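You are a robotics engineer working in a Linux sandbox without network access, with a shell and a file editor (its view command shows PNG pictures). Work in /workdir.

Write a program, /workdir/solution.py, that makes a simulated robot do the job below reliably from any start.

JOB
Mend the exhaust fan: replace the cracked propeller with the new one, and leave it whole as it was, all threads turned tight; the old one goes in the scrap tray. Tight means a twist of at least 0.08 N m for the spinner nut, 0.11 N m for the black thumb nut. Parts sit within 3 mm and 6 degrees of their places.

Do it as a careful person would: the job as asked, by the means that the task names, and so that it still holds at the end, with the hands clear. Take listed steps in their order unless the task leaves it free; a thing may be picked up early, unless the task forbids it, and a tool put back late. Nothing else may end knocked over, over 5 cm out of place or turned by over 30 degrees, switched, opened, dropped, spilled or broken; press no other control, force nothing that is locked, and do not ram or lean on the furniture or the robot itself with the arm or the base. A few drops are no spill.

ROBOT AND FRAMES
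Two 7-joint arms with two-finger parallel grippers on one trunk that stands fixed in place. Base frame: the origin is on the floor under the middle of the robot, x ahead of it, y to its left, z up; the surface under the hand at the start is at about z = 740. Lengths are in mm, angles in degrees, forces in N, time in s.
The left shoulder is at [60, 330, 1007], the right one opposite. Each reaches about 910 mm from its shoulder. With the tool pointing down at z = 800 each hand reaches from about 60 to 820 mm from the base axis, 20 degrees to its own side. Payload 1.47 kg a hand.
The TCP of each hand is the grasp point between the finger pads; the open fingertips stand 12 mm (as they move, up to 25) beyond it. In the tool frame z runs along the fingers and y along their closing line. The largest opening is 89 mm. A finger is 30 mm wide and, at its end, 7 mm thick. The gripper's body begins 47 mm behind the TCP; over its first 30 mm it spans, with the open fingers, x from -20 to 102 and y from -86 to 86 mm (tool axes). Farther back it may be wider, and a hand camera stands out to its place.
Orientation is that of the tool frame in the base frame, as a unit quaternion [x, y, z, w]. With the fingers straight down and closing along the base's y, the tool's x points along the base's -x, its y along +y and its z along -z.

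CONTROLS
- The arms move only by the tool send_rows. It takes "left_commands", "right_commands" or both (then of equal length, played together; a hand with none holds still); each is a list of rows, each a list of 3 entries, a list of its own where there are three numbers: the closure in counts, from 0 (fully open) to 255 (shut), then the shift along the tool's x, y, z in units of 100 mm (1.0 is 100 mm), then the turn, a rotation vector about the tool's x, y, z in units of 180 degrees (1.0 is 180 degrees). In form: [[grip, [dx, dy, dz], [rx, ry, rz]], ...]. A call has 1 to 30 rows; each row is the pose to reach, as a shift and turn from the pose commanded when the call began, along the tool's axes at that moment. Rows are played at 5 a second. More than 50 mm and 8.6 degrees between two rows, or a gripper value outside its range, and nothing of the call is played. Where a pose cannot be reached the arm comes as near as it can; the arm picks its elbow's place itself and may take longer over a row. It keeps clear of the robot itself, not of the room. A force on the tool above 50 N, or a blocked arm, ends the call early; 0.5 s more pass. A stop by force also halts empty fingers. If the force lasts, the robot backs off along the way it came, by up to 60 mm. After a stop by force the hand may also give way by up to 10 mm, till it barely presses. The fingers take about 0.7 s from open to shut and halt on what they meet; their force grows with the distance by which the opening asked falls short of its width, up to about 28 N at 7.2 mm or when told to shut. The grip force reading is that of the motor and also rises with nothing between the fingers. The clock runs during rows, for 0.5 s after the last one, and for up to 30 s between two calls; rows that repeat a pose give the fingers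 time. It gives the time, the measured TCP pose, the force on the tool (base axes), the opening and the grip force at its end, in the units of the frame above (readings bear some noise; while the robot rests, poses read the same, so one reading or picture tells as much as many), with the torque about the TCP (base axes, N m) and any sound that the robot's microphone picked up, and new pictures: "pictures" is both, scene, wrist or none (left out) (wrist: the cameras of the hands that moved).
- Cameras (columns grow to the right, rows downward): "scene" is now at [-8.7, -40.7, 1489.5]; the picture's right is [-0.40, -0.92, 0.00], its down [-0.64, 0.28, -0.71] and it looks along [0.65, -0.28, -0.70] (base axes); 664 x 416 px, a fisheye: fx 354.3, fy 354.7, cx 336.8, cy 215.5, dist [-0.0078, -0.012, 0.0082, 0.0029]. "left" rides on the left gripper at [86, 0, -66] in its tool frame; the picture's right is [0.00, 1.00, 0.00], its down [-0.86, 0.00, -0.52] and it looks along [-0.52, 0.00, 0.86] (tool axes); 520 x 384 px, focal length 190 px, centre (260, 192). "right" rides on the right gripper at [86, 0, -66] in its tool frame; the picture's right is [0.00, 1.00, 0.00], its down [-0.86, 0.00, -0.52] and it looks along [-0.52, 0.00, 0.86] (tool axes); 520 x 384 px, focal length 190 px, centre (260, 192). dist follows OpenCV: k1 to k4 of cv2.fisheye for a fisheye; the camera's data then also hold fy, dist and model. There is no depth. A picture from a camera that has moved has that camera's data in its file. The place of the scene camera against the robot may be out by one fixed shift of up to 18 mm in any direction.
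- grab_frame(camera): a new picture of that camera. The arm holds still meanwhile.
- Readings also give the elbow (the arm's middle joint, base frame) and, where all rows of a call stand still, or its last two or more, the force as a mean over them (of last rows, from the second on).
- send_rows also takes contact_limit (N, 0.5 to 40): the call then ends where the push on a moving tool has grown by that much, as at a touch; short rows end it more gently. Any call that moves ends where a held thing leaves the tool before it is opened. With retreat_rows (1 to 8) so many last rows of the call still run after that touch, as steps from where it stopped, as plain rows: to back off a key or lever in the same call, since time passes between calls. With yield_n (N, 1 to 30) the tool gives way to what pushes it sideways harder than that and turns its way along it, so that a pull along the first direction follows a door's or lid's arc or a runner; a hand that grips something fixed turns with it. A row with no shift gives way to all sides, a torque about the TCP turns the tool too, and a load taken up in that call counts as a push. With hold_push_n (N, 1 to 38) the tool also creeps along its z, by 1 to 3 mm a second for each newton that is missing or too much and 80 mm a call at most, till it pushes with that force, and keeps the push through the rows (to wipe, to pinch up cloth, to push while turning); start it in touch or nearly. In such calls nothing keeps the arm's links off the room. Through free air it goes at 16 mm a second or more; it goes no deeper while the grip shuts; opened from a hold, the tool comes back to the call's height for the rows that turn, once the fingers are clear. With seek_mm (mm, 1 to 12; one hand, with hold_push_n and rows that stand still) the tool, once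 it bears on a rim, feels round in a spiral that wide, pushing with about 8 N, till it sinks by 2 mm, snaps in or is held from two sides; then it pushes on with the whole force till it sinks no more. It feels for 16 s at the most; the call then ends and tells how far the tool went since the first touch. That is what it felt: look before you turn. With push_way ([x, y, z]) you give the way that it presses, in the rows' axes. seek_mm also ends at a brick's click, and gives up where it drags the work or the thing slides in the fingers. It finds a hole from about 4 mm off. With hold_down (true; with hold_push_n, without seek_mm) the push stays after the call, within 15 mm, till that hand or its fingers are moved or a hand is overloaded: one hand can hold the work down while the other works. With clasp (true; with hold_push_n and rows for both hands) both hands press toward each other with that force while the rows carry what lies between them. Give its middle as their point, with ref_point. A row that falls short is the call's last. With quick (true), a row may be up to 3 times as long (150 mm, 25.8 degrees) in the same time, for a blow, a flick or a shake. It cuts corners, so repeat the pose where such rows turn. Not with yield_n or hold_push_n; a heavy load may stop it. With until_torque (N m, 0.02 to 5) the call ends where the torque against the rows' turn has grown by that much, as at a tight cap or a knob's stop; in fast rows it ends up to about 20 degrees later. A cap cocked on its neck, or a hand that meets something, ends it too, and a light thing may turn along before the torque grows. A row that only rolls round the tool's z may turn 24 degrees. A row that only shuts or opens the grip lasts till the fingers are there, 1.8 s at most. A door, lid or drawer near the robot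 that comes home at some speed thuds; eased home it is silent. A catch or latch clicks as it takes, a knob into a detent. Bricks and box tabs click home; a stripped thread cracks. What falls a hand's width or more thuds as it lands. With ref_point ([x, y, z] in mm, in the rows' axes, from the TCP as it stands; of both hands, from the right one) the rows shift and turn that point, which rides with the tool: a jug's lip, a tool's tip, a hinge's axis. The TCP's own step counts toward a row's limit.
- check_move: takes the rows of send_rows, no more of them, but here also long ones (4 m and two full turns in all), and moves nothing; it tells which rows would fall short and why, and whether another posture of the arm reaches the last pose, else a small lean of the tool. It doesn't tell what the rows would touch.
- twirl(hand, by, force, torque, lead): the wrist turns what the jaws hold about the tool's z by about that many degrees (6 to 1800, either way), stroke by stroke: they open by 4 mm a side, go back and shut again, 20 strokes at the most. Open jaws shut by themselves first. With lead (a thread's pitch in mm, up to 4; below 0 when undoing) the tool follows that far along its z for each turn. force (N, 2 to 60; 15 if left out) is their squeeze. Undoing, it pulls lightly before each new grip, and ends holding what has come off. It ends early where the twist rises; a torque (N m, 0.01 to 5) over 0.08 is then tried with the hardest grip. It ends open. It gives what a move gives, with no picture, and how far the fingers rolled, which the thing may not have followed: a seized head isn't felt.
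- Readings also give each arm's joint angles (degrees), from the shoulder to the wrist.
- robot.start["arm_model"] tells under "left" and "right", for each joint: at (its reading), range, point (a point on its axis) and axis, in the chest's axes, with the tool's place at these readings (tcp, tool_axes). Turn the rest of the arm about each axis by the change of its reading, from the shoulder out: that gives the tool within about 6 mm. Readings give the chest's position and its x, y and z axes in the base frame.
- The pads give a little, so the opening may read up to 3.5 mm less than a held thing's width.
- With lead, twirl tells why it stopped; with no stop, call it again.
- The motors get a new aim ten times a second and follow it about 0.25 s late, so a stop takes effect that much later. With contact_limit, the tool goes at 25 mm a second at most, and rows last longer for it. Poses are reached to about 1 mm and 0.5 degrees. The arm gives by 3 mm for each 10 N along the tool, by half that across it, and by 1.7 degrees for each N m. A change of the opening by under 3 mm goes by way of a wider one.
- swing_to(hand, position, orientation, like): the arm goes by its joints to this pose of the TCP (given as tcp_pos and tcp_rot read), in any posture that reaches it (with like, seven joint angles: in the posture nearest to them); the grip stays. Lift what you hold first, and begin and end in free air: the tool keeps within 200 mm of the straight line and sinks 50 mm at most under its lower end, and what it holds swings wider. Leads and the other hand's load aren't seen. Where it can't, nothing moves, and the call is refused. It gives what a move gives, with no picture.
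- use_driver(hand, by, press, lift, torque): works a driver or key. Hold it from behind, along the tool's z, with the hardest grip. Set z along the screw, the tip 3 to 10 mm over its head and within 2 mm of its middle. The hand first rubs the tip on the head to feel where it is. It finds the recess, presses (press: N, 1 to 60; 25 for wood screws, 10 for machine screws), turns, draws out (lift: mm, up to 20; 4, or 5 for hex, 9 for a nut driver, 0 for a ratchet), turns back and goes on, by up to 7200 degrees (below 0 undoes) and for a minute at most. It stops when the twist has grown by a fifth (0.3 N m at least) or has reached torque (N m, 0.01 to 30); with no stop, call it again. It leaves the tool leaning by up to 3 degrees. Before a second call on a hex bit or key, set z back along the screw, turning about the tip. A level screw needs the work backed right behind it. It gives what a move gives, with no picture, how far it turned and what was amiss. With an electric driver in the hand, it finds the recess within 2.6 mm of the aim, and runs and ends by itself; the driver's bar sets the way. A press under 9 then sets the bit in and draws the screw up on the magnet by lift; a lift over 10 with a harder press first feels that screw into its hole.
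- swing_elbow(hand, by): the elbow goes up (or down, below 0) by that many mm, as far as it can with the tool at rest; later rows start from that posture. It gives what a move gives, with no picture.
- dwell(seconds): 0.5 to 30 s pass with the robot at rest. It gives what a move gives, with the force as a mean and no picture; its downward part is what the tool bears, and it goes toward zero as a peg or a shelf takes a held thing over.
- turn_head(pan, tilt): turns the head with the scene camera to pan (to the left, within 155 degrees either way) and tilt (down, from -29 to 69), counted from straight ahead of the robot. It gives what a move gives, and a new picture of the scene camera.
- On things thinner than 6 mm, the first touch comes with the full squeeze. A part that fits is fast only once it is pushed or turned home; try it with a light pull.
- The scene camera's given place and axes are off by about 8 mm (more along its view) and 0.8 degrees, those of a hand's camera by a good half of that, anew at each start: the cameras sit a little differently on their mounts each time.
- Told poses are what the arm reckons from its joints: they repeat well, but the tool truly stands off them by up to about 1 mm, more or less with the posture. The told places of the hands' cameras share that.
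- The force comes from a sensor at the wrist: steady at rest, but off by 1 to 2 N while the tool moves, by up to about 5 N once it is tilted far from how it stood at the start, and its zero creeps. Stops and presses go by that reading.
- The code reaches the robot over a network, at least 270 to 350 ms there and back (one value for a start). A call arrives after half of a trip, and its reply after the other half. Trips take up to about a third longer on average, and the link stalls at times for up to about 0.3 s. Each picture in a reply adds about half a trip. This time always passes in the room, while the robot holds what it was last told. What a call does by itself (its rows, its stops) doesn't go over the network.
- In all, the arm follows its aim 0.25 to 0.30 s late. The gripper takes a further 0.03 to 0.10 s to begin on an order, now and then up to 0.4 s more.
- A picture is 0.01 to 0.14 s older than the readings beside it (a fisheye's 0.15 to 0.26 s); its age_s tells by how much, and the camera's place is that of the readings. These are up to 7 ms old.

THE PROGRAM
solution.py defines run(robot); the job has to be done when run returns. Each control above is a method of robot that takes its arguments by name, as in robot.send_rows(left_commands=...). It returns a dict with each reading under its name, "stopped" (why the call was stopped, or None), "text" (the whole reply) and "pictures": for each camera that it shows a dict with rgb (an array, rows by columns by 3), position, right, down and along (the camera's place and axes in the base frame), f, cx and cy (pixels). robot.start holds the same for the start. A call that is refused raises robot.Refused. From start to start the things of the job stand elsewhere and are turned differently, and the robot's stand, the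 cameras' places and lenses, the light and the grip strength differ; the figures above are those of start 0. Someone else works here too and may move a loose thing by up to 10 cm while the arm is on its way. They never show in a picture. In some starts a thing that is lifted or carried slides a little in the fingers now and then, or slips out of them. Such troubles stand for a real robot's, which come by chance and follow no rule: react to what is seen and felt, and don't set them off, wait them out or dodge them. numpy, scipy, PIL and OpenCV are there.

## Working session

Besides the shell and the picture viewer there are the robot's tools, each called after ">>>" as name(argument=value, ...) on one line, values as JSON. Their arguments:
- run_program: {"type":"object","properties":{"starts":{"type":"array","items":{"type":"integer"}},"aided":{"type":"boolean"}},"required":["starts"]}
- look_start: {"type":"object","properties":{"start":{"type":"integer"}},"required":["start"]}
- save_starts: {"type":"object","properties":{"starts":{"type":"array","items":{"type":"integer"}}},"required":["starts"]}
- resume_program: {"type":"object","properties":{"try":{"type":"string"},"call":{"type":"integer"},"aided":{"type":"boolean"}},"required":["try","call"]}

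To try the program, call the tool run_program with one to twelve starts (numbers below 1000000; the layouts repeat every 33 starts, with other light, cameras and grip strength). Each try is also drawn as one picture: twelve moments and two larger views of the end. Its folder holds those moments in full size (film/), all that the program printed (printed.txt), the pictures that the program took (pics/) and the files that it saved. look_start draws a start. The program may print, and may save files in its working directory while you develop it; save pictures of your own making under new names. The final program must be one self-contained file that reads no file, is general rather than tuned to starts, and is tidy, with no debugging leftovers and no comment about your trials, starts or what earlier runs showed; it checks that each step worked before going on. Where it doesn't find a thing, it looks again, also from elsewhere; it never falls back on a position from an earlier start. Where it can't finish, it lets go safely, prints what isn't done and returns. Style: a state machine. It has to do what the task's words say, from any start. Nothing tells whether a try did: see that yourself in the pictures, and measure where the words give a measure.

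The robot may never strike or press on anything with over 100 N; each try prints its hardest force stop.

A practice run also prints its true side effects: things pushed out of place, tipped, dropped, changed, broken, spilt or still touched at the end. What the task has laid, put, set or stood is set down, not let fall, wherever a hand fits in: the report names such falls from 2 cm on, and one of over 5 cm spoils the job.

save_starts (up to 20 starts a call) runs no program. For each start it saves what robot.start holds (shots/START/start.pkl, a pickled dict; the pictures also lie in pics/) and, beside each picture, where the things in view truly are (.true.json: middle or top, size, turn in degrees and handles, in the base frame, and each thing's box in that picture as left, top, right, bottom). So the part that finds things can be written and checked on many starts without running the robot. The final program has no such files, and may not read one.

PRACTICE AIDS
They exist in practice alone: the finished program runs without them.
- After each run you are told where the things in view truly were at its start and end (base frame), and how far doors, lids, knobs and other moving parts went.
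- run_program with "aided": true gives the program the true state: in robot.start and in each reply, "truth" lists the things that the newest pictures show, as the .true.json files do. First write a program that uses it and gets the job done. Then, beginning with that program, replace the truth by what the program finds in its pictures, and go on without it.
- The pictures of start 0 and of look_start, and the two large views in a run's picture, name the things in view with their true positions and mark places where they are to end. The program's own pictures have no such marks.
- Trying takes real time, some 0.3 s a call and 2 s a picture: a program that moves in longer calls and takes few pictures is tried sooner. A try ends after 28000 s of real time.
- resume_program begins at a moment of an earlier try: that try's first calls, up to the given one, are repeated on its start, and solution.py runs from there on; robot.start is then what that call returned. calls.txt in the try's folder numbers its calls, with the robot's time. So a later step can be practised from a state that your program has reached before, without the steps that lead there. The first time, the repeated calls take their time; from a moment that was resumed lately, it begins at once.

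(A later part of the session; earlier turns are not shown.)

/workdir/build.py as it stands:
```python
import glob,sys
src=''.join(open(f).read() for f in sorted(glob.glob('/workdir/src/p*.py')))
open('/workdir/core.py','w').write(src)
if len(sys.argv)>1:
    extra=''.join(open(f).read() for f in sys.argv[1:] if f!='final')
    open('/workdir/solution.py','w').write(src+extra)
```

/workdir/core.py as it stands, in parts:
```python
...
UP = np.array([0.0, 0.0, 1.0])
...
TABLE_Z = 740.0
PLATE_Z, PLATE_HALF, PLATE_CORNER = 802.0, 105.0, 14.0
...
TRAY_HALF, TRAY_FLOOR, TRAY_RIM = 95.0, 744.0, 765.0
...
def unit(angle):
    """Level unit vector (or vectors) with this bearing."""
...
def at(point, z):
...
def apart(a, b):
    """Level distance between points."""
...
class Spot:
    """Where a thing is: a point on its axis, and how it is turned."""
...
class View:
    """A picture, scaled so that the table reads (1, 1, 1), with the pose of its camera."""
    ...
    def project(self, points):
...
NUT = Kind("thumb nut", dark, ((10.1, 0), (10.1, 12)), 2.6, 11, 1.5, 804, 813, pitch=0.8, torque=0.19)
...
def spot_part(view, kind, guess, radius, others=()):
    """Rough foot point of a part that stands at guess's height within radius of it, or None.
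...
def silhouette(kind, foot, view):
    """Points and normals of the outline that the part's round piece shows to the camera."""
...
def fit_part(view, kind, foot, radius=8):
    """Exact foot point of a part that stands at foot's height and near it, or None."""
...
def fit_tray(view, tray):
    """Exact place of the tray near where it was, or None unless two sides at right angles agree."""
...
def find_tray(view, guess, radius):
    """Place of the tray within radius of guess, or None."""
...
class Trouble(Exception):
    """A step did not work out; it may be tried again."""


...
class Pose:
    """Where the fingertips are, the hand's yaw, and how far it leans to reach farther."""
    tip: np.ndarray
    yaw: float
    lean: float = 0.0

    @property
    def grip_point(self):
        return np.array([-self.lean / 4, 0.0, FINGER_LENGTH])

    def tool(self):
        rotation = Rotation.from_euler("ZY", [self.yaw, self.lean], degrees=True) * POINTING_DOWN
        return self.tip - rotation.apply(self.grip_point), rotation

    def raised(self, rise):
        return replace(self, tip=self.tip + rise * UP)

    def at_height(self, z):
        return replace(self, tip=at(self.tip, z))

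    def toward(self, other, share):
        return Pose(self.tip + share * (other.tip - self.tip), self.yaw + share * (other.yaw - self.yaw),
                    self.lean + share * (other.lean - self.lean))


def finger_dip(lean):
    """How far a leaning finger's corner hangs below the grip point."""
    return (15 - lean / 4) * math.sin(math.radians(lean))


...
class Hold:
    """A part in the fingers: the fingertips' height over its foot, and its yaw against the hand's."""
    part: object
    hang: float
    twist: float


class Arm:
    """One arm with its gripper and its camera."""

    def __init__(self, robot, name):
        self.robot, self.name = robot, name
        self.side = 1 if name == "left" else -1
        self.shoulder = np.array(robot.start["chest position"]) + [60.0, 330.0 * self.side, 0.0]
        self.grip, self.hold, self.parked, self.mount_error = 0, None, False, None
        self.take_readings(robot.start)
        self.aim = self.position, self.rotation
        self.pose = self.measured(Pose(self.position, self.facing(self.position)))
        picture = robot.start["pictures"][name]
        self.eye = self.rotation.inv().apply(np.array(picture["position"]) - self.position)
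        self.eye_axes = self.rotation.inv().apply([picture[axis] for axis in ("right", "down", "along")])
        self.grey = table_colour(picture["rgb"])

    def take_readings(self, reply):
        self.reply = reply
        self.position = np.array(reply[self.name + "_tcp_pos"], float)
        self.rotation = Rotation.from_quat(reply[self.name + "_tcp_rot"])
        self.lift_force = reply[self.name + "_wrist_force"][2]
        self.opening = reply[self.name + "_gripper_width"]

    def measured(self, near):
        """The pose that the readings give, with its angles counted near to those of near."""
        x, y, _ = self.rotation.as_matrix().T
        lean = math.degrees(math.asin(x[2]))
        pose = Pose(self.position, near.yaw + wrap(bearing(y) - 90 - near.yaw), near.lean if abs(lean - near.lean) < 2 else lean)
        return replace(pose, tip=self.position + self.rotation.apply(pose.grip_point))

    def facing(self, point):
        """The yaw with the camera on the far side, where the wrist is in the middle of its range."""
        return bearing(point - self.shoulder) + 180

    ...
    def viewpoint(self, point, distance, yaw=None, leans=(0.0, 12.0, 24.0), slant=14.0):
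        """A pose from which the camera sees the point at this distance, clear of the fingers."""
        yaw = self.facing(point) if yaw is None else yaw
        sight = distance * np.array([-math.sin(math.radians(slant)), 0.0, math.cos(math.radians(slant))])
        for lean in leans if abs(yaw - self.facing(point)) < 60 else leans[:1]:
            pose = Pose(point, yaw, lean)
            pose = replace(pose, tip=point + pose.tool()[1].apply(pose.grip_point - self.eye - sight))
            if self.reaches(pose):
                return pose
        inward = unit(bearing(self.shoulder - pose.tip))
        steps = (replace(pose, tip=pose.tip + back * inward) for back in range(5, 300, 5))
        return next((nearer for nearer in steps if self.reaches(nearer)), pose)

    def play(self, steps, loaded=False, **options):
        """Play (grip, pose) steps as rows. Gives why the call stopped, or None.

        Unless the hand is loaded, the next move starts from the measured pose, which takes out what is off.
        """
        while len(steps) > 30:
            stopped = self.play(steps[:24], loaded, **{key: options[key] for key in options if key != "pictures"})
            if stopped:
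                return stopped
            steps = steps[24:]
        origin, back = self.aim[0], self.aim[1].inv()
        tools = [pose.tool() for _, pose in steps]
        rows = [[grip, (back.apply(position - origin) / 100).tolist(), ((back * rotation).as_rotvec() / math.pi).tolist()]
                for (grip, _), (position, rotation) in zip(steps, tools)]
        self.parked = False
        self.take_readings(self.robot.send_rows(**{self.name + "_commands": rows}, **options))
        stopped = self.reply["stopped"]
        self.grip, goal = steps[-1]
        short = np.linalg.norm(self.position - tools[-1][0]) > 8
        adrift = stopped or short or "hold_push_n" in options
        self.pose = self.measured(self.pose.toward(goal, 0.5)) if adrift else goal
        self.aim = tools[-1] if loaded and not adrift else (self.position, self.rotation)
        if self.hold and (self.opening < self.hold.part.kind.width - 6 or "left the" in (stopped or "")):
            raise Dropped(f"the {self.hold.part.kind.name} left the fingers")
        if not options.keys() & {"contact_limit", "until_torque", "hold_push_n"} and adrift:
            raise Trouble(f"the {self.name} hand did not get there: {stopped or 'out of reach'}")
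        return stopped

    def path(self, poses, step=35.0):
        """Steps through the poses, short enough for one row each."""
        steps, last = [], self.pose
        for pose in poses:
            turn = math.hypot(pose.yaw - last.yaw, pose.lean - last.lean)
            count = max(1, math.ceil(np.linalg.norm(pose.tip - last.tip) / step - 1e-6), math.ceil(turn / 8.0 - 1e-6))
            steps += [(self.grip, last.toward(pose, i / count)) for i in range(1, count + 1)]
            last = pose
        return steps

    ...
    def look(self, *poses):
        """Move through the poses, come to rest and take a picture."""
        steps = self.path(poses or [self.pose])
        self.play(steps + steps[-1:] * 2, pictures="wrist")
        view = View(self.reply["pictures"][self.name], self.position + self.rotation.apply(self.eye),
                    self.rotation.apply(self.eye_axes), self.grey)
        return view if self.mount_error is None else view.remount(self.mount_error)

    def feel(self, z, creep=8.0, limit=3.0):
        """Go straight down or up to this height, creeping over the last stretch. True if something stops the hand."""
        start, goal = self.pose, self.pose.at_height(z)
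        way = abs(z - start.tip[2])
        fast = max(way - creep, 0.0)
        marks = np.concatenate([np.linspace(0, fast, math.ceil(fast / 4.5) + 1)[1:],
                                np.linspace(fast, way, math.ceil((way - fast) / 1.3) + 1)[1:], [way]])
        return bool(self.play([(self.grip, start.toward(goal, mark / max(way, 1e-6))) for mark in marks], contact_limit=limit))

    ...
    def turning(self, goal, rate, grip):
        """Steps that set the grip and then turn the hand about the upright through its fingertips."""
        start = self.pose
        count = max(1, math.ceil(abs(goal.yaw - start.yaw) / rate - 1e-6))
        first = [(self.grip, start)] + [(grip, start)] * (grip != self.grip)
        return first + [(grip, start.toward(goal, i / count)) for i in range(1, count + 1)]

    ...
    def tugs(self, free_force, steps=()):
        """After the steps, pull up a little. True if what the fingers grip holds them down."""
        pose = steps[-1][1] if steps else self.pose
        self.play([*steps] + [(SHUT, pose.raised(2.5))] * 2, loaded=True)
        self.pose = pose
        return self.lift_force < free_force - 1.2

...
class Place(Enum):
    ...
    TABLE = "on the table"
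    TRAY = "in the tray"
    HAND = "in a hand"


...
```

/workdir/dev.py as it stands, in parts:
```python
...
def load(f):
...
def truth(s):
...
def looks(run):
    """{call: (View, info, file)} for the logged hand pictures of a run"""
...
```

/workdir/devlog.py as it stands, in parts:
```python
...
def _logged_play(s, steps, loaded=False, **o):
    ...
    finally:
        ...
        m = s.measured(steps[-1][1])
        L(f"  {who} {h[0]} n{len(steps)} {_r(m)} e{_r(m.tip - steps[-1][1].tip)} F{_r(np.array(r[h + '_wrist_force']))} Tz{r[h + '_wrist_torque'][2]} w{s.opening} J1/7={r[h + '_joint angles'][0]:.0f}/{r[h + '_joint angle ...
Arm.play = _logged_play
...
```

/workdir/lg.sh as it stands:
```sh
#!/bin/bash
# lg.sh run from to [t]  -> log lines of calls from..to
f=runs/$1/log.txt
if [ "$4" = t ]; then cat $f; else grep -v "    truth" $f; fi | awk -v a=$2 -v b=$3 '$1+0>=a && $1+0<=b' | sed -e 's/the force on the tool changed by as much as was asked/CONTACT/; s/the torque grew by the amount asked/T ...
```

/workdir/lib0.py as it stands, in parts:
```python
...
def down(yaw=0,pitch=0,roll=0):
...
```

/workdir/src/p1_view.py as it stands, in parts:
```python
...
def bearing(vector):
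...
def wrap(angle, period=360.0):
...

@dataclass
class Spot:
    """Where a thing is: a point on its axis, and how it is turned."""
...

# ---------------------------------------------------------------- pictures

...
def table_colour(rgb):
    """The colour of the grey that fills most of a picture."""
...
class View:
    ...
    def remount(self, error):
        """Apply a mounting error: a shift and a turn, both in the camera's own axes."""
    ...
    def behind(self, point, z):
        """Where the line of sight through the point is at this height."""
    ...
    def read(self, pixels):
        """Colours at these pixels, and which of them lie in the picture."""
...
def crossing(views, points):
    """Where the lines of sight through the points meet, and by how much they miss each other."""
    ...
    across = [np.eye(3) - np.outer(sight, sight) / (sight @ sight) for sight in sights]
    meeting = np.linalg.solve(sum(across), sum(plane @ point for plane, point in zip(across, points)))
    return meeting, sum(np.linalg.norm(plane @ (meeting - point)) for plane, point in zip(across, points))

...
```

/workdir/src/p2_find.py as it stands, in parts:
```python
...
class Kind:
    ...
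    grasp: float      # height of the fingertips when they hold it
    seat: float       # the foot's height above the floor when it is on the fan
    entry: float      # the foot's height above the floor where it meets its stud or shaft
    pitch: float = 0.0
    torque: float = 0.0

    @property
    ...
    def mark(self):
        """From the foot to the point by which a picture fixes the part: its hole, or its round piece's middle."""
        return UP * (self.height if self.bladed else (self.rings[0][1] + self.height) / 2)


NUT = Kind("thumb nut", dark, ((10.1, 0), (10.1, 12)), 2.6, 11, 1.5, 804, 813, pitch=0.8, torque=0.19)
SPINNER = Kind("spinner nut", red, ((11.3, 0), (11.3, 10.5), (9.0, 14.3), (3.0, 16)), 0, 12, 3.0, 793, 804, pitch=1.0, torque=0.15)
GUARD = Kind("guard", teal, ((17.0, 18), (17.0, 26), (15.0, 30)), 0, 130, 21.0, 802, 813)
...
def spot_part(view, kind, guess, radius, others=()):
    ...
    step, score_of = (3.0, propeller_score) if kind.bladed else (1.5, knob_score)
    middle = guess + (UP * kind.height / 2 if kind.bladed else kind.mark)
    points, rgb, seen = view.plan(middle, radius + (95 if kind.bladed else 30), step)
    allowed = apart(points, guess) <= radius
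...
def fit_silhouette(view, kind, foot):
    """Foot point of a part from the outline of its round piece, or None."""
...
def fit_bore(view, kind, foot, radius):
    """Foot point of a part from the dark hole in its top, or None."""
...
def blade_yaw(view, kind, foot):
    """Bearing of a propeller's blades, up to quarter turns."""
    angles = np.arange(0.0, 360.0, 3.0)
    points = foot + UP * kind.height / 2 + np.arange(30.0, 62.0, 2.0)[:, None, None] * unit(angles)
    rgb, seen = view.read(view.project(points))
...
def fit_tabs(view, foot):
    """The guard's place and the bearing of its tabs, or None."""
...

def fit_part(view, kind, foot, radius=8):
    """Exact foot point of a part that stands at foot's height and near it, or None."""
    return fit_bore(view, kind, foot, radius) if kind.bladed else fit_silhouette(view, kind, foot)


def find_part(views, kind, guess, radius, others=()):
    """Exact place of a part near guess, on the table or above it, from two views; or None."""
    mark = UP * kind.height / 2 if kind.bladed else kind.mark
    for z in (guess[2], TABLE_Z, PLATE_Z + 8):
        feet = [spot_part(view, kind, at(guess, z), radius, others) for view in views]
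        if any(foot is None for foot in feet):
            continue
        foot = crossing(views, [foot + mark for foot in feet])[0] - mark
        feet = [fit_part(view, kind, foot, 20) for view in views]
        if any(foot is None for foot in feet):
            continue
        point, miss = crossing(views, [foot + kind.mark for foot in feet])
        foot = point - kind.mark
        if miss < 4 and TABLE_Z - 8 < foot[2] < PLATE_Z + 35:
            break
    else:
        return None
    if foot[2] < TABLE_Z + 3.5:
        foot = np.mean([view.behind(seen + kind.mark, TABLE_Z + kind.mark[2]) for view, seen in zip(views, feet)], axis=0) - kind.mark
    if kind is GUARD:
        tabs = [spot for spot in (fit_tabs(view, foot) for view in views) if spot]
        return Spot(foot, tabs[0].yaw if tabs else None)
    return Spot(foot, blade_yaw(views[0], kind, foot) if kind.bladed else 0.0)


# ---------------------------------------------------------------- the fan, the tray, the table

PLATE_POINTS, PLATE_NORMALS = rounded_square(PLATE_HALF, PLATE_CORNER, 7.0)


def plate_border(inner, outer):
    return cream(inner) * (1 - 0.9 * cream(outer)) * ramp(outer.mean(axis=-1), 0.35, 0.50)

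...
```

```bash
cd /workdir && for s in 0 7 17 23 2; do echo == $s; W=220 ./lg.sh 012_start$s 0 999 | tail -7; done
```

```text
== 0
  62  213.7   feel l n4 <[685.8 54.4 822.7] 275.2 0> e[0.2 -0.2 0.2] F[-0.6 -0.3 -0.3] Tz0.01 w20.4 J1/7=36/111 
  62  213.7 SET_DOWN left [363.3 -5.8 740.0] Place.TABLE
  63  218.7   move l n21 <[363.0 -6.0 770.6] 132.1 0> e[-0.3 -0.2 -0.9] F[-0.4 -0.2 0.3] Tz0.01 w0.0 J1/7=44/2 
  63  218.7 TROUBLE set_down Dropped('the thumb nut left the fingers')
  64  220.6 dwell
  65  220.6 grab_frame ['taken']
  66  220.6 grab_frame ['taken']
== 7
  82  280.6   feel l n4 <[736.4 3.1 826.6] 208.1 22> e[0.8 -0.7 0.5] F[0.0 -0.6 -0.3] Tz0.03 w20.4 J1/7=44/58 
  82  280.6 SET_DOWN left [444.1 434.2 740.0] Place.TABLE
  83  283.9   move l n23 <[586.1 225.3 843.6] 201.9 22> e[141.9 -208.9 68.5] F[-0.3 1.5 -1.1] Tz-0.05 w0.0 J1/7=52/49 ['row 13: the held thing left the tool']
  83  283.9 TROUBLE set_down Dropped('the thumb nut left the fingers')
  84  285.6 dwell
  85  285.6 grab_frame ['taken']
  86  285.6 grab_frame ['taken']
== 17
 118  387.8 SET_DOWN right [634.3 -315.2 744.0] Place.TRAY
 119  390.3   move r n7 <[633.9 -314.9 792.4] 181.5 0> e[-0.4 0.3 0.4] F[-0.4 -0.2 -0.2] Tz0.0 w32.0 J1/7=-138/-23 
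 120  392.0   feel r n17 <[634.5 -315.3 782.7] 181.5 0> e[0.2 -0.1 26.7] F[-0.4 -0.2 -0.2] Tz0.01 w32.0 J1/7=-139/-24 ["row 4: CONTACT
 120  392.0 TROUBLE set_down Trouble('the cracked propeller did not come to stand')
 121  393.8 dwell
 122  393.8 grab_frame ['taken']
 123  393.8 grab_frame ['taken']
== 23
  94  320.1   feel r n4 <[735.4 -144.1 825.9] 249.2 22> e[0.3 -0.2 -0.2] F[-1.9 -0.3 0.3] Tz-0.13 w20.4 J1/7=-12/-57 
  94  320.1 SET_DOWN right [299.9 -227.2 740.0] Place.TABLE
  95  326.4   move r n21 <[319.3 -223.8 790.2] 205.0 22> e[19.4 3.4 15.1] F[-1.3 -0.2 -0.5] Tz-0.04 w20.4 J1/7=35/30 ["right hand out of reach, approached as far as the arm can: row 19 (row 19: the arm would meet the rob
  95  326.4 TROUBLE set_down Trouble('the right hand did not get there: out of reach')
  96  328.2 dwell
  97  328.2 grab_frame ['taken']
  98  328.2 grab_frame ['taken']
== 2
 206  666.9   look l n10 <[372.4 324.6 915.8] 178.9 0> e[-0.1 -0.1 0.5] F[0.3 -0.1 0.2] Tz-0.01 w44.8 J1/7=77/47 
 206  666.9     spot_part(thumb nut, [371.1 324.4 740.0], 150) -> [239.13 394.87 740.00]
 207  670.0   look l n11 <[196.7 375.0 808.1] 199.0 0> e[6.9 -2.4 4.8] F[0.2 0.0 0.3] Tz-0.01 w44.8 J1/7=30/50 ['left hand out of reach, approached as far as the arm can: row 9 (row 9: joint 2, 4 at its end (1 is at the 
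 207  670.0 TROUBLE locate Trouble('the left hand did not get there: out of reach')
 208  672.0 dwell
 209  672.0 grab_frame ['taken']
 210  672.0 grab_frame ['taken']
```

```bash
cd /workdir && cat > t12.py <<'EOF'
from dev import *; import core
from core import *
import sys
for run in ('012_start1','012_start2','012_start17'):
    Ls=looks(run); T=truth(int(run.split('start')[1]))['scrap']
    print(run,T.get('centre',T.get('top')),T.get('yaw'))
    tray=None
    for c,(w,info,f) in Ls.items():
        tp=np.array(T.get('centre',T.get('top')),float)
        if info['arm']=='right' and apart(info['pose'][0],tp)<110:
            if tray is None: tray=find_tray(w,at(tp,TRAY_FLOOR)+[10,10,0],130); print(' first',c,tray)
            else:
                print(' ',c,f,info['hold'],fit_tray(w,tray))
                print('    shifted:',[None if (r:=fit_tray(w,Spot(tray.point+d*unit(a),tray.yaw))) is None else (r.point-tray.point)[:2].round().tolist() for d in (30,60,100) for a in (0.,100.,200.,290.)])
w,info,f=list(looks('012_start7').values())[-1]
d=load('runs/012_start7/pics/113_left.png'); v=View(d,grey=w.grey)
print(v.position)
for z in (740,810):
    g=spot_part(v,NUT,np.array([620,160,z],float),160); print(z,g, None if g is None else fit_part(v,NUT,g,20))
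EOF
python3 build.py && python3 t12.py; grep truth runs/012_start7/log.txt | tail -3 | cut -c1-400
```

```text
012_start1 [757.0, -139.0, 744.0] -89.0
 first 132 Spot(point=array([ 757.55546452, -138.21828198,  744.        ]), yaw=np.float64(1.11052694312308))
  138 runs/012_start1/pics/173_right.png ('cracked propeller', np.float64(20.494940289813144), np.float64(-215.56543484520586)) Spot(point=array([ 756.33482634, -138.32296965,  744.        ]), yaw=np.float64(0.9280080366500763))
    shifted: [None, [-1.0, 15.0], [-29.0, -1.0], [8.0, -21.0], None, None, None, None, None, None, None, None]
  142 runs/012_start1/pics/178_right.png None Spot(point=array([ 756.31654869, -138.7200457 ,  744.        ]), yaw=np.float64(0.8334920405579614))
    shifted: [None, None, [-31.0, -1.0], [8.0, -22.0], None, None, None, None, None, None, None, None]
012_start2 [674.0, -192.0, 744.0] 84.0
 first 118 Spot(point=array([ 674.48461345, -190.78447036,  744.        ]), yaw=np.float64(83.80858849123148))
  124 runs/012_start2/pics/157_right.png ('cracked propeller', np.float64(18.0), np.float64(-214.42640627755537)) Spot(point=array([ 673.97173748, -191.07212115,  744.        ]), yaw=np.float64(83.91910821233486))
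    shifted: [None, [1.0, 15.0], [-31.0, 3.0], [5.0, -25.0], None, None, None, None, None, None, None, None]
  128 runs/012_start2/pics/161_right.png None Spot(point=array([ 674.06382818, -190.66461771,  744.        ]), yaw=np.float64(83.8048499516148))
    shifted: [None, None, [-35.0, 4.0], [5.0, -26.0], None, None, [-38.0, -21.0], None, None, None, None, None]
012_start17 [712.0, -305.0, 744.0] -85.0
 first 112 Spot(point=array([ 712.27804317, -303.16459036,  744.        ]), yaw=np.float64(5.2565755275811865))
  118 runs/012_start17/pics/152_right.png ('cracked propeller', np.float64(18.0), np.float64(-206.80767400140851)) Spot(point=array([ 712.21801004, -304.44301969,  744.        ]), yaw=np.float64(5.300458053191286))
    shifted: [None, [-2.0, 19.0], None, [10.0, -20.0], None, None, None, None, None, None, None, None]
[633.9 240.1 964.5]
740 [657.5  61.  740. ] None
810 [650.  116.5 810. ] None
  38  130.0     truth new 426 -34 753 y-83.0; guard 649 91 817 y-90.0; spin 649 91 801 y-90.0; nut 286 45 746 y-19.0; nut 736 5 810 y-90.0; old 649 91 780 y-90.0; tray 728 -170 744 y-77.0; fan 649 91 776 y-90.0
  85  285.6     truth new 426 -34 753 y-83.0; guard 650 88 817 y-90.0; spin 649 89 801 y-90.0; nut 286 45 746 y-19.0; nut 652 126 826 y-83.0; old 649 89 780 y-90.0; tray 728 -170 744 y-77.0; fan 649 89 776 y-90.0
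  86  285.6     truth new 426 -34 753 y-83.0; guard 650 88 817 y-90.0; spin 649 89 801 y-90.0; nut 286 45 746 y-19.0; nut 652 126 826 y-83.0; old 649 89 780 y-90.0; tray 728 -170 744 y-77.0; fan 649 89 776 y-90.0
```

```bash
cd /workdir && cat > t13.py <<'EOF'
from dev import *; import core
from core import *
w,info,f=list(looks('012_start7').values())[-1]
d=load('runs/012_start7/pics/113_left.png'); v=View(d,grey=w.grey)
for z in (815,820,825):
    g=spot_part(v,NUT,np.array([620,160,z],float),160); print(z,g, None if g is None else fit_part(v,NUT,g,20))
g=spot_part(v,NUT,np.array([620,160,820],float),160)
P,N=silhouette(NUT,g,v); px=v.project(P)
im=cv2.resize(d['rgb'][:,:,::-1],None,fx=8,fy=8,interpolation=cv2.INTER_CUBIC)
for p in px: cv2.circle(im,tuple(((p+0.5)*8).astype(int).tolist()),2,(0,0,255),-1)
c=(px.mean(0)*8).astype(int); cv2.imwrite('v/a.png',im[max(c[1]-300,0):c[1]+300,max(c[0]-400,0):c[0]+400])
EOF
python3 t13.py
```

```text
815 [650. 121. 815.] None
820 [651.5 125.5 820. ] None
825 [650. 130. 825.] [648.42665556 128.95326473 825.        ]
```

View /workdir/v/a.png

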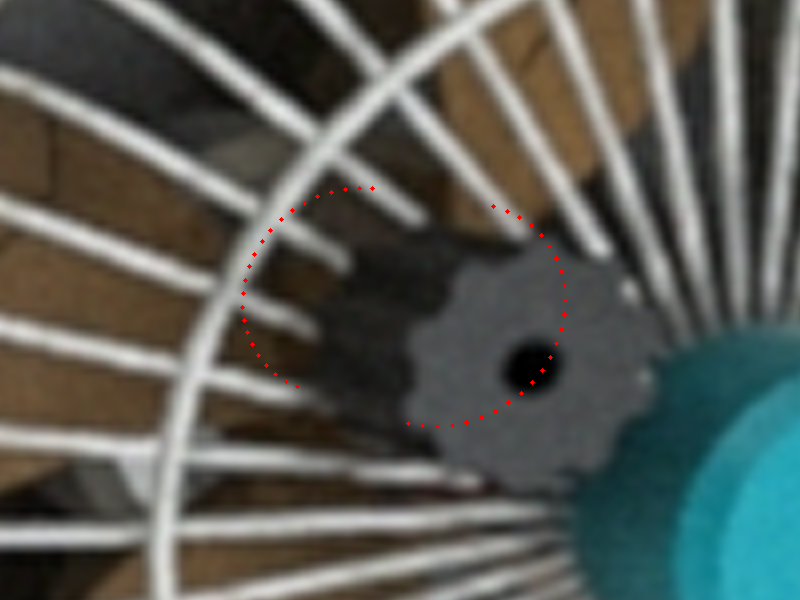

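```bash
cd /workdir && python3 - <<'EOF'
import re
p=open('src/p2_find.py').read()
p=p.replace('''    pitch: float = 0.0
    torque: float = 0.0
''','''    pitch: float = 0.0
    tight: float = 0.0    # the twist in N m from which it counts as tight
''')
p=p.replace('''        """From the foot to the point by which a picture fixes the part: its hole, or its round piece's middle."""
        return UP * (self.height if self.bladed else (self.rings[0][1] + self.height) / 2)
''','''        """From the foot to the middle of the round piece."""
        return UP * (self.rings[0][1] + self.height) / 2

    @property
    def open_grip(self):
        return grip_for(self.width + 11)
''')
p=p.replace('pitch=0.8, torque=0.19)','pitch=0.8, tight=0.11)').replace('pitch=1.0, torque=0.15)','pitch=1.0, tight=0.08)')
p=p.replace('''    middle = guess + (UP * kind.height / 2 if kind.bladed else kind.mark)
''','''    middle = guess + kind.mark
''')
a=p.index('def fit_part('); b=p.index('# ---------------------------------------------------------------- the fan, the tray')
p=p[:a]+'''def fit_part(view, kind, foot, radius=8):
    """Exact foot point of a part that stands at foot's height and near it, or None."""
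    if kind.bladed:
        return fit_bore(view, kind, foot, radius)
    found = [fit_silhouette(view, kind, foot)] + ([fit_bore(view, kind, foot, radius)] if kind.bore else [])
    on_bare_table = foot[2] < TABLE_Z + 20
    return first_of(found if on_bare_table else found[::-1])


def find_part(views, kind, guess, radius, others=()):
    """Exact place of a part near guess, on the table or above it, from two views; or None.

    A guard whose tabs do not show has no yaw.
    """
    for z in (guess[2], TABLE_Z, PLATE_Z + 8):
        feet = [spot_part(view, kind, at(guess, z), radius, others) for view in views]
        for reach in (20, 8, None):
            if any(foot is None for foot in feet):
                break
            middles = [foot + kind.mark for foot in feet]
            middle, miss = crossing(views, middles)
            foot = middle - kind.mark
            if not TABLE_Z - (50 if reach else 8) < foot[2] < PLATE_Z + (70 if reach else 35):
                break
            if reach:
                feet = [fit_part(view, kind, foot, reach) for view in views]
            elif miss < 4:
                if foot[2] < TABLE_Z + 3:
                    foot = np.mean([view.behind(seen, TABLE_Z + kind.mark[2]) for view, seen in zip(views, middles)], axis=0) - kind.mark
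                if kind is GUARD:
                    tabs = first_of(fit_tabs(view, foot) for view in views)
                    return Spot(foot, tabs and tabs.yaw)
                return Spot(foot, blade_yaw(views[0], kind, foot) if kind.bladed else 0.0)
    return None


'''+p[b:]
p=p.replace('''    points = foot + UP * kind.height / 2 + np.arange(30.0''','''    points = foot + kind.mark + np.arange(30.0''')
open('src/p2_find.py','w').write(p)

p=open('src/p1_view.py').read()
p=p.replace('''@dataclass
class Spot:''','''def first_of(results):
    return next((result for result in results if result is not None), None)


@dataclass
class Spot:''')
p=p.replace('''    meeting = np.linalg.solve(sum(across), sum(plane @ point for plane, point in zip(across, points)))
''','''    meeting = np.linalg.pinv(sum(across)) @ sum(plane @ point for plane, point in zip(across, points))
''')
open('src/p1_view.py','w').write(p)
EOF
cat > src/p3_arm.py <<'EOF'

# ---------------------------------------------------------------- the arms

SHUT, FULL_OPENING = 255, 88.8
FINGER_LENGTH, WRIST_LENGTH, SHOULDER_OFFSET, ARM_REACH = 25.0, 247.0, 76.0, 632.0
POINTING_DOWN = Rotation.from_quat([0, 1, 0, 0])


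class Trouble(Exception):
    """A step did not work out; it may be tried again."""


class Place(Enum):
    FAN = "on the fan"
    TABLE = "on the table"
    TRAY = "in the tray"
    HAND = "in a hand"
    LOST = "somewhere near its spot"


@dataclass(eq=False)
class Part:
    """One part, and what is known about it."""
    kind: Kind
    stud: int = None
    place: Place = Place.FAN
    spot: Spot = None
    undone: float = 0.0    # how far a nut is turned back from its seat
    tight: bool = False
    shifts: int = 0        # how often it was seen to have shifted in the fingers


@dataclass
class Hold:
    """A part in the fingers: the fingertips' height over its foot, and its yaw against the hand's."""
    part: Part
    hang: float
    twist: float


@dataclass(frozen=True)
class Pose:
    """Where the fingertips are, the hand's yaw, and how far it leans to reach farther."""
    tip: np.ndarray
    yaw: float
    lean: float = 0.0

    @property
    def grip_point(self):
        return np.array([-self.lean / 4, 0.0, FINGER_LENGTH])

    def tool(self):
        rotation = Rotation.from_euler("ZY", [self.yaw, self.lean], degrees=True) * POINTING_DOWN
        return self.tip - rotation.apply(self.grip_point), rotation

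    def raised(self, rise):
        return replace(self, tip=self.tip + rise * UP)

    def at_height(self, z):
        return replace(self, tip=at(self.tip, z))

    def turned_to(self, yaw):
        return replace(self, yaw=yaw)

    def toward(self, other, share):
        return Pose(self.tip + share * (other.tip - self.tip), self.yaw + share * (other.yaw - self.yaw),
                    self.lean + share * (other.lean - self.lean))

    def underside(self, opening):
        """Points on the outside of the fingers and under the gripper's body."""
        fingers = [(x, side * (opening / 2 + out), FINGER_LENGTH - up) for x in (-15, 0, 15) for side in (-1, 1)
                   for out, up in ((0, 0), (7, 0), (16, 20), (26, 40), (40, 60))]
        body = [(x, y, -47) for x in (-20, 40, 70, 102) for y in (-35, 0, 35)]
        position, rotation = self.tool()
        return position + rotation.apply(fingers + body)


def finger_dip(lean):
    """How far a leaning finger's corner hangs below the grip point."""
    return (15 - lean / 4) * math.sin(math.radians(lean))


def grip_for(opening):
    return round(SHUT * (1 - min(opening / FULL_OPENING, 1)))


class Arm:
    """One arm with its gripper and its camera."""

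    def __init__(self, robot, name):
        self.robot, self.name = robot, name
        self.side = 1 if name == "left" else -1
        self.shoulder = np.array(robot.start["chest position"]) + [60.0, 330.0 * self.side, 0.0]
        self.grip, self.hold, self.parked, self.mount_error = 0, None, False, None
        self.take_readings(robot.start)
        self.start_afresh(Pose(self.position, self.facing(self.position)))
        picture = robot.start["pictures"][name]
        self.eye = self.rotation.inv().apply(np.array(picture["position"]) - self.position)
        self.eye_axes = self.rotation.inv().apply([picture[axis] for axis in ("right", "down", "along")])
        self.grey = table_colour(picture["rgb"])

    def take_readings(self, reply):
        self.reply = reply
        self.position = np.array(reply[self.name + "_tcp_pos"], float)
        self.rotation = Rotation.from_quat(reply[self.name + "_tcp_rot"])
        self.force = np.array(reply[self.name + "_wrist_force"], float)
        self.opening = reply[self.name + "_gripper_width"]

    @property
    def twist(self):
        """The torque about the upright through the fingertips; a nut that is tightened makes it rise."""
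        lever = -self.rotation.apply(self.pose.grip_point) / 1000
        return self.reply[self.name + "_wrist_torque"][2] + np.cross(lever, self.force)[2]

    def measured(self, near):
        """The pose that the readings give, with its angles counted near to those of near."""
        x, y, _ = self.rotation.as_matrix().T
        lean = math.degrees(math.asin(np.clip(x[2], -1, 1)))
        pose = Pose(self.position, near.yaw + wrap(bearing(y) - 90 - near.yaw), near.lean if abs(lean - near.lean) < 2 else lean)
        return replace(pose, tip=self.position + self.rotation.apply(pose.grip_point))

    def start_afresh(self, near):
        """Take the measured pose as the commanded one, from which the next rows count."""
        self.pose, self.aim = self.measured(near), (self.position, self.rotation)

    # ---- what the arm can reach

    def facing(self, point):
        """The yaw with the camera on the far side, where the wrist is in the middle of its range."""
        return bearing(point - self.shoulder) + 180

    def nearest_yaw(self, point, yaw, period):
        return self.facing(point) + wrap(yaw - self.facing(point), period)

    def reaches(self, pose):
        position, rotation = pose.tool()
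        wrist = position - rotation.apply(WRIST_LENGTH * UP) - self.shoulder
        within = math.hypot(math.hypot(*wrist[:2]) - SHOULDER_OFFSET, wrist[2]) <= ARM_REACH
        return within and abs(pose.yaw - self.facing(pose.tip)) < 125

    def lean_for(self, tips, turn=0.0):
        """The least lean with which the hand, turned that far from facing them, gets to all the points."""
        return next((lean for lean in (0.0, 12.0, 22.0) if all(self.reaches(Pose(tip, self.facing(tip) + turn, lean)) for tip in tips)), 32.0)

    def viewpoint(self, point, distance, yaw=None, leans=(0.0, 12.0, 24.0), slant=14.0):
        """A pose from which the camera sees the point at this distance, clear of the fingers."""
        yaw = self.facing(point) if yaw is None else yaw
        sight = distance * np.array([-math.sin(math.radians(slant)), 0.0, math.cos(math.radians(slant))])
        for lean in leans if abs(yaw - self.facing(point)) < 60 else leans[:1]:
            pose = Pose(point, yaw, lean)
            pose = replace(pose, tip=point + pose.tool()[1].apply(pose.grip_point - self.eye - sight))
            if self.reaches(pose):
                return pose
        inward = unit(bearing(self.shoulder - pose.tip))
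        steps = (replace(pose, tip=pose.tip + back * inward) for back in range(5, 300, 5))
        return next((nearer for nearer in steps if self.reaches(nearer)), pose)

    # ---- moves

    def play(self, steps, may_fall_short=False, **options):
        """Play (grip, pose) steps as rows. True if a touch or a twist that was asked for ended them."""
        while len(steps) > 30:
            if self.play(steps[:24], may_fall_short, **{key: options[key] for key in options if key != "pictures"}):
                return True
            steps = steps[24:]
        start, origin, back = self.pose, self.aim[0], self.aim[1].inv()
        tools = [pose.tool() for _, pose in steps]
        rows = [[grip, (back.apply(position - origin) / 100).tolist(), ((back * rotation).as_rotvec() / math.pi).tolist()]
                for (grip, _), (position, rotation) in zip(steps, tools)]
        self.parked = False
        self.take_readings(self.robot.send_rows(**{self.name + "_commands": rows}, **options))
        self.grip, goal = steps[-1]
        stopped, text = self.reply["stopped"] or "", self.reply["text"]
        short = "out of reach" in text and np.linalg.norm(self.position - tools[-1][0]) > 2
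        if "on the row's line" in text:
            self.pose = goal.at_height(self.measured(goal).tip[2])
            self.aim = self.pose.tool()
        elif stopped or short or "hold_push_n" in options:
            self.start_afresh(start.toward(goal, 0.5))
        else:
            self.pose, self.aim = goal, tools[-1]
        if self.hold and (self.opening < self.hold.part.kind.width - 6 or "left the tool" in stopped):
            part, self.hold = self.hold.part, None
            passed = self.pose.toward(start, min(1, 70 / (apart(start.tip, self.pose.tip) + 1)))
            part.place, part.spot = Place.LOST, Spot(at(passed.tip, TABLE_Z), part.spot.yaw)
            raise Trouble(f"the {part.kind.name} has left the fingers")
        expected = options.keys() & {"contact_limit", "until_torque", "hold_push_n"} and "its limit" not in stopped
        if (stopped and not expected) or (short and not may_fall_short):
            raise Trouble(f"the {self.name} hand did not get there: {stopped or 'out of reach'}")
        return bool(stopped)

    def path(self, poses, step=35.0):
        """Steps through the poses, short enough for one row each."""
        steps, last = [], self.pose
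        for pose in poses:
            turn = math.hypot(pose.yaw - last.yaw, pose.lean - last.lean)
            count = max(1, math.ceil(np.linalg.norm(pose.tip - last.tip) / step - 1e-6), math.ceil(turn / 8.0 - 1e-6))
            steps += [(self.grip, last.toward(pose, i / count)) for i in range(1, count + 1)]
            last = pose
        return steps

    def move(self, *poses, step=35.0, may_fall_short=False):
        steps = self.path([self.pose, *poses], step)
        self.play(steps + steps[-1:], may_fall_short)

    def look(self, *poses):
        """Move through the poses, come to rest and take a picture."""
        steps = self.path([self.pose, *poses])
        self.play(steps + steps[-1:] * 2, may_fall_short=True, pictures="wrist")
        position, rotation = self.aim
        drift = Rotation.from_rotvec(0.3 * (rotation.inv() * self.rotation).as_rotvec())
        self.aim = position + 0.5 * (self.position - position), rotation * drift
        view = View(self.reply["pictures"][self.name], self.position + self.rotation.apply(self.eye),
                    self.rotation.apply(self.eye_axes), self.grey)
        return view if self.mount_error is None else view.remount(self.mount_error)

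    def feel(self, z, creep=8.0, limit=3.0):
        """Go straight down or up to this height, creeping over the last stretch. True if something stops the hand."""
        start, goal = self.pose, self.pose.at_height(z)
        way = abs(z - start.tip[2])
        fast = max(way - creep, 0.0)
        marks = np.concatenate([np.linspace(0, fast, math.ceil(fast / 4.5) + 1)[1:],
                                np.linspace(fast, way, math.ceil((way - fast) / 1.3) + 1)[1:], [way]])
        return self.play([(self.grip, start.toward(goal, mark / max(way, 1e-6))) for mark in marks], contact_limit=limit)

    def seek(self):
        """Press down lightly and feel round for the hole."""
        self.play([(self.grip, self.pose)] * 3, hold_push_n=5, seek_mm=4, push_way=self.aim[1].inv().apply(-UP).tolist())

    def set_grip(self, grip):
        self.play([(self.grip, self.pose), (grip, self.pose), (grip, self.pose)])

    def turning(self, goal, grip, rate=23.9):
        """Steps that set the grip and then turn the hand about the upright through its fingertips."""
        start = self.pose
        count = max(1, math.ceil(abs(goal.yaw - start.yaw) / (min(rate, 8.4) if start.lean else rate) - 1e-6))
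        first = [(self.grip, start)] + [(grip, start)] * (grip != self.grip)
        return first + [(grip, start.toward(goal, i / count)) for i in range(1, count + 1)]

    def turn_freely(self, yaw, grip):
        """Set the grip and swing the hand round to this yaw."""
        steps = self.turning(self.pose.turned_to(yaw), grip)
        if self.pose.lean:
            self.play(steps[:2] + steps[2:-1][1::2] + steps[-1:] * 2, quick=True)
        else:
            self.play(steps + steps[-1:])

    def tugs(self, steps, free_force):
        """After the steps, pull up a little. True if what the fingers grip holds them down."""
        pose = steps[-1][1]
        self.play(steps + [(SHUT, pose.raised(2))] + [(SHUT, pose.raised(4))] * 2)
        self.pose = pose
        return self.force[2] < free_force - 2.3

    def park(self):
        """Rise and swing out of the way, into a posture with room at every joint."""
        if self.parked:
            return
        tip = np.array([380.0, 400.0 * self.side, 975.0])
        pose = Pose(tip, self.facing(tip))
        if self.pose.tip[2] < 930:
            risen = self.pose.at_height(max(self.pose.tip[2], 855))
            self.move(risen, risen.toward(pose, 0.4).at_height(935), may_fall_short=True)
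        position, rotation = pose.tool()
        self.take_readings(self.robot.swing_to(hand=self.name, position=position.tolist(), orientation=rotation.as_quat().tolist(),
                                               like=[-10, -20, 0, 120, 0, 70, 0]))
        self.start_afresh(pose)
        if self.reply["stopped"]:
            raise Trouble(f"the {self.name} hand did not get clear: {self.reply['stopped']}")
        self.aim, self.pose, self.parked = (position, rotation), pose, True

EOF
grep -n "swing_to" runs/012_start1/log.txt | head -3; grep -n -A1 "swing_to" runs/012_start2/log.txt | cut -c1-200 | head
```

```text
2:   1    3.6 swing_to []
3:   2    7.6 swing_to []
180: 128  430.9 swing_to ['stops so far: 1, the hardest at 50 N', 'stopped (left hand): the force on the tool passed its limit at 50 N (the readings are from after the stop); the commanded pose is now the measured one']
2:   1    3.7 swing_to []
3:   2    7.5 swing_to []
4-   3    8.9     truth new 433 -251 753 y-135.0; guard 600 40 817 y-90.0; spin 600 40 801 y-90.0; nut 514 126 810 y-90.0; nut 686 -46 810 y-90.0; old 600 40 780 y-90.0; tray 674 -192 744 y84.0
--
56:  37  127.8 swing_to []
57-  38  133.2     truth new 433 -251 753 y-135.0; guard 600 41 817 y-90.0; nut 370 325 746 y37.0; nut 686 -45 810 y-90.0; old 599 41 780 y-90.0; tray 674 -192 744 y84.0; fan 600 41 776 y-90.0
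--
105:  71  247.7 swing_to []
106-  72  252.6     truth new 433 -251 753 y-135.0; guard 600 40 817 y-90.0; spin 599 40 801 y-90.0; nut 370 325 746 y37.0; nut 339 -110 746 y21.0; old 599 41 780 y-90.0; tray 674 -192 744 y84.0; fan 
--
```

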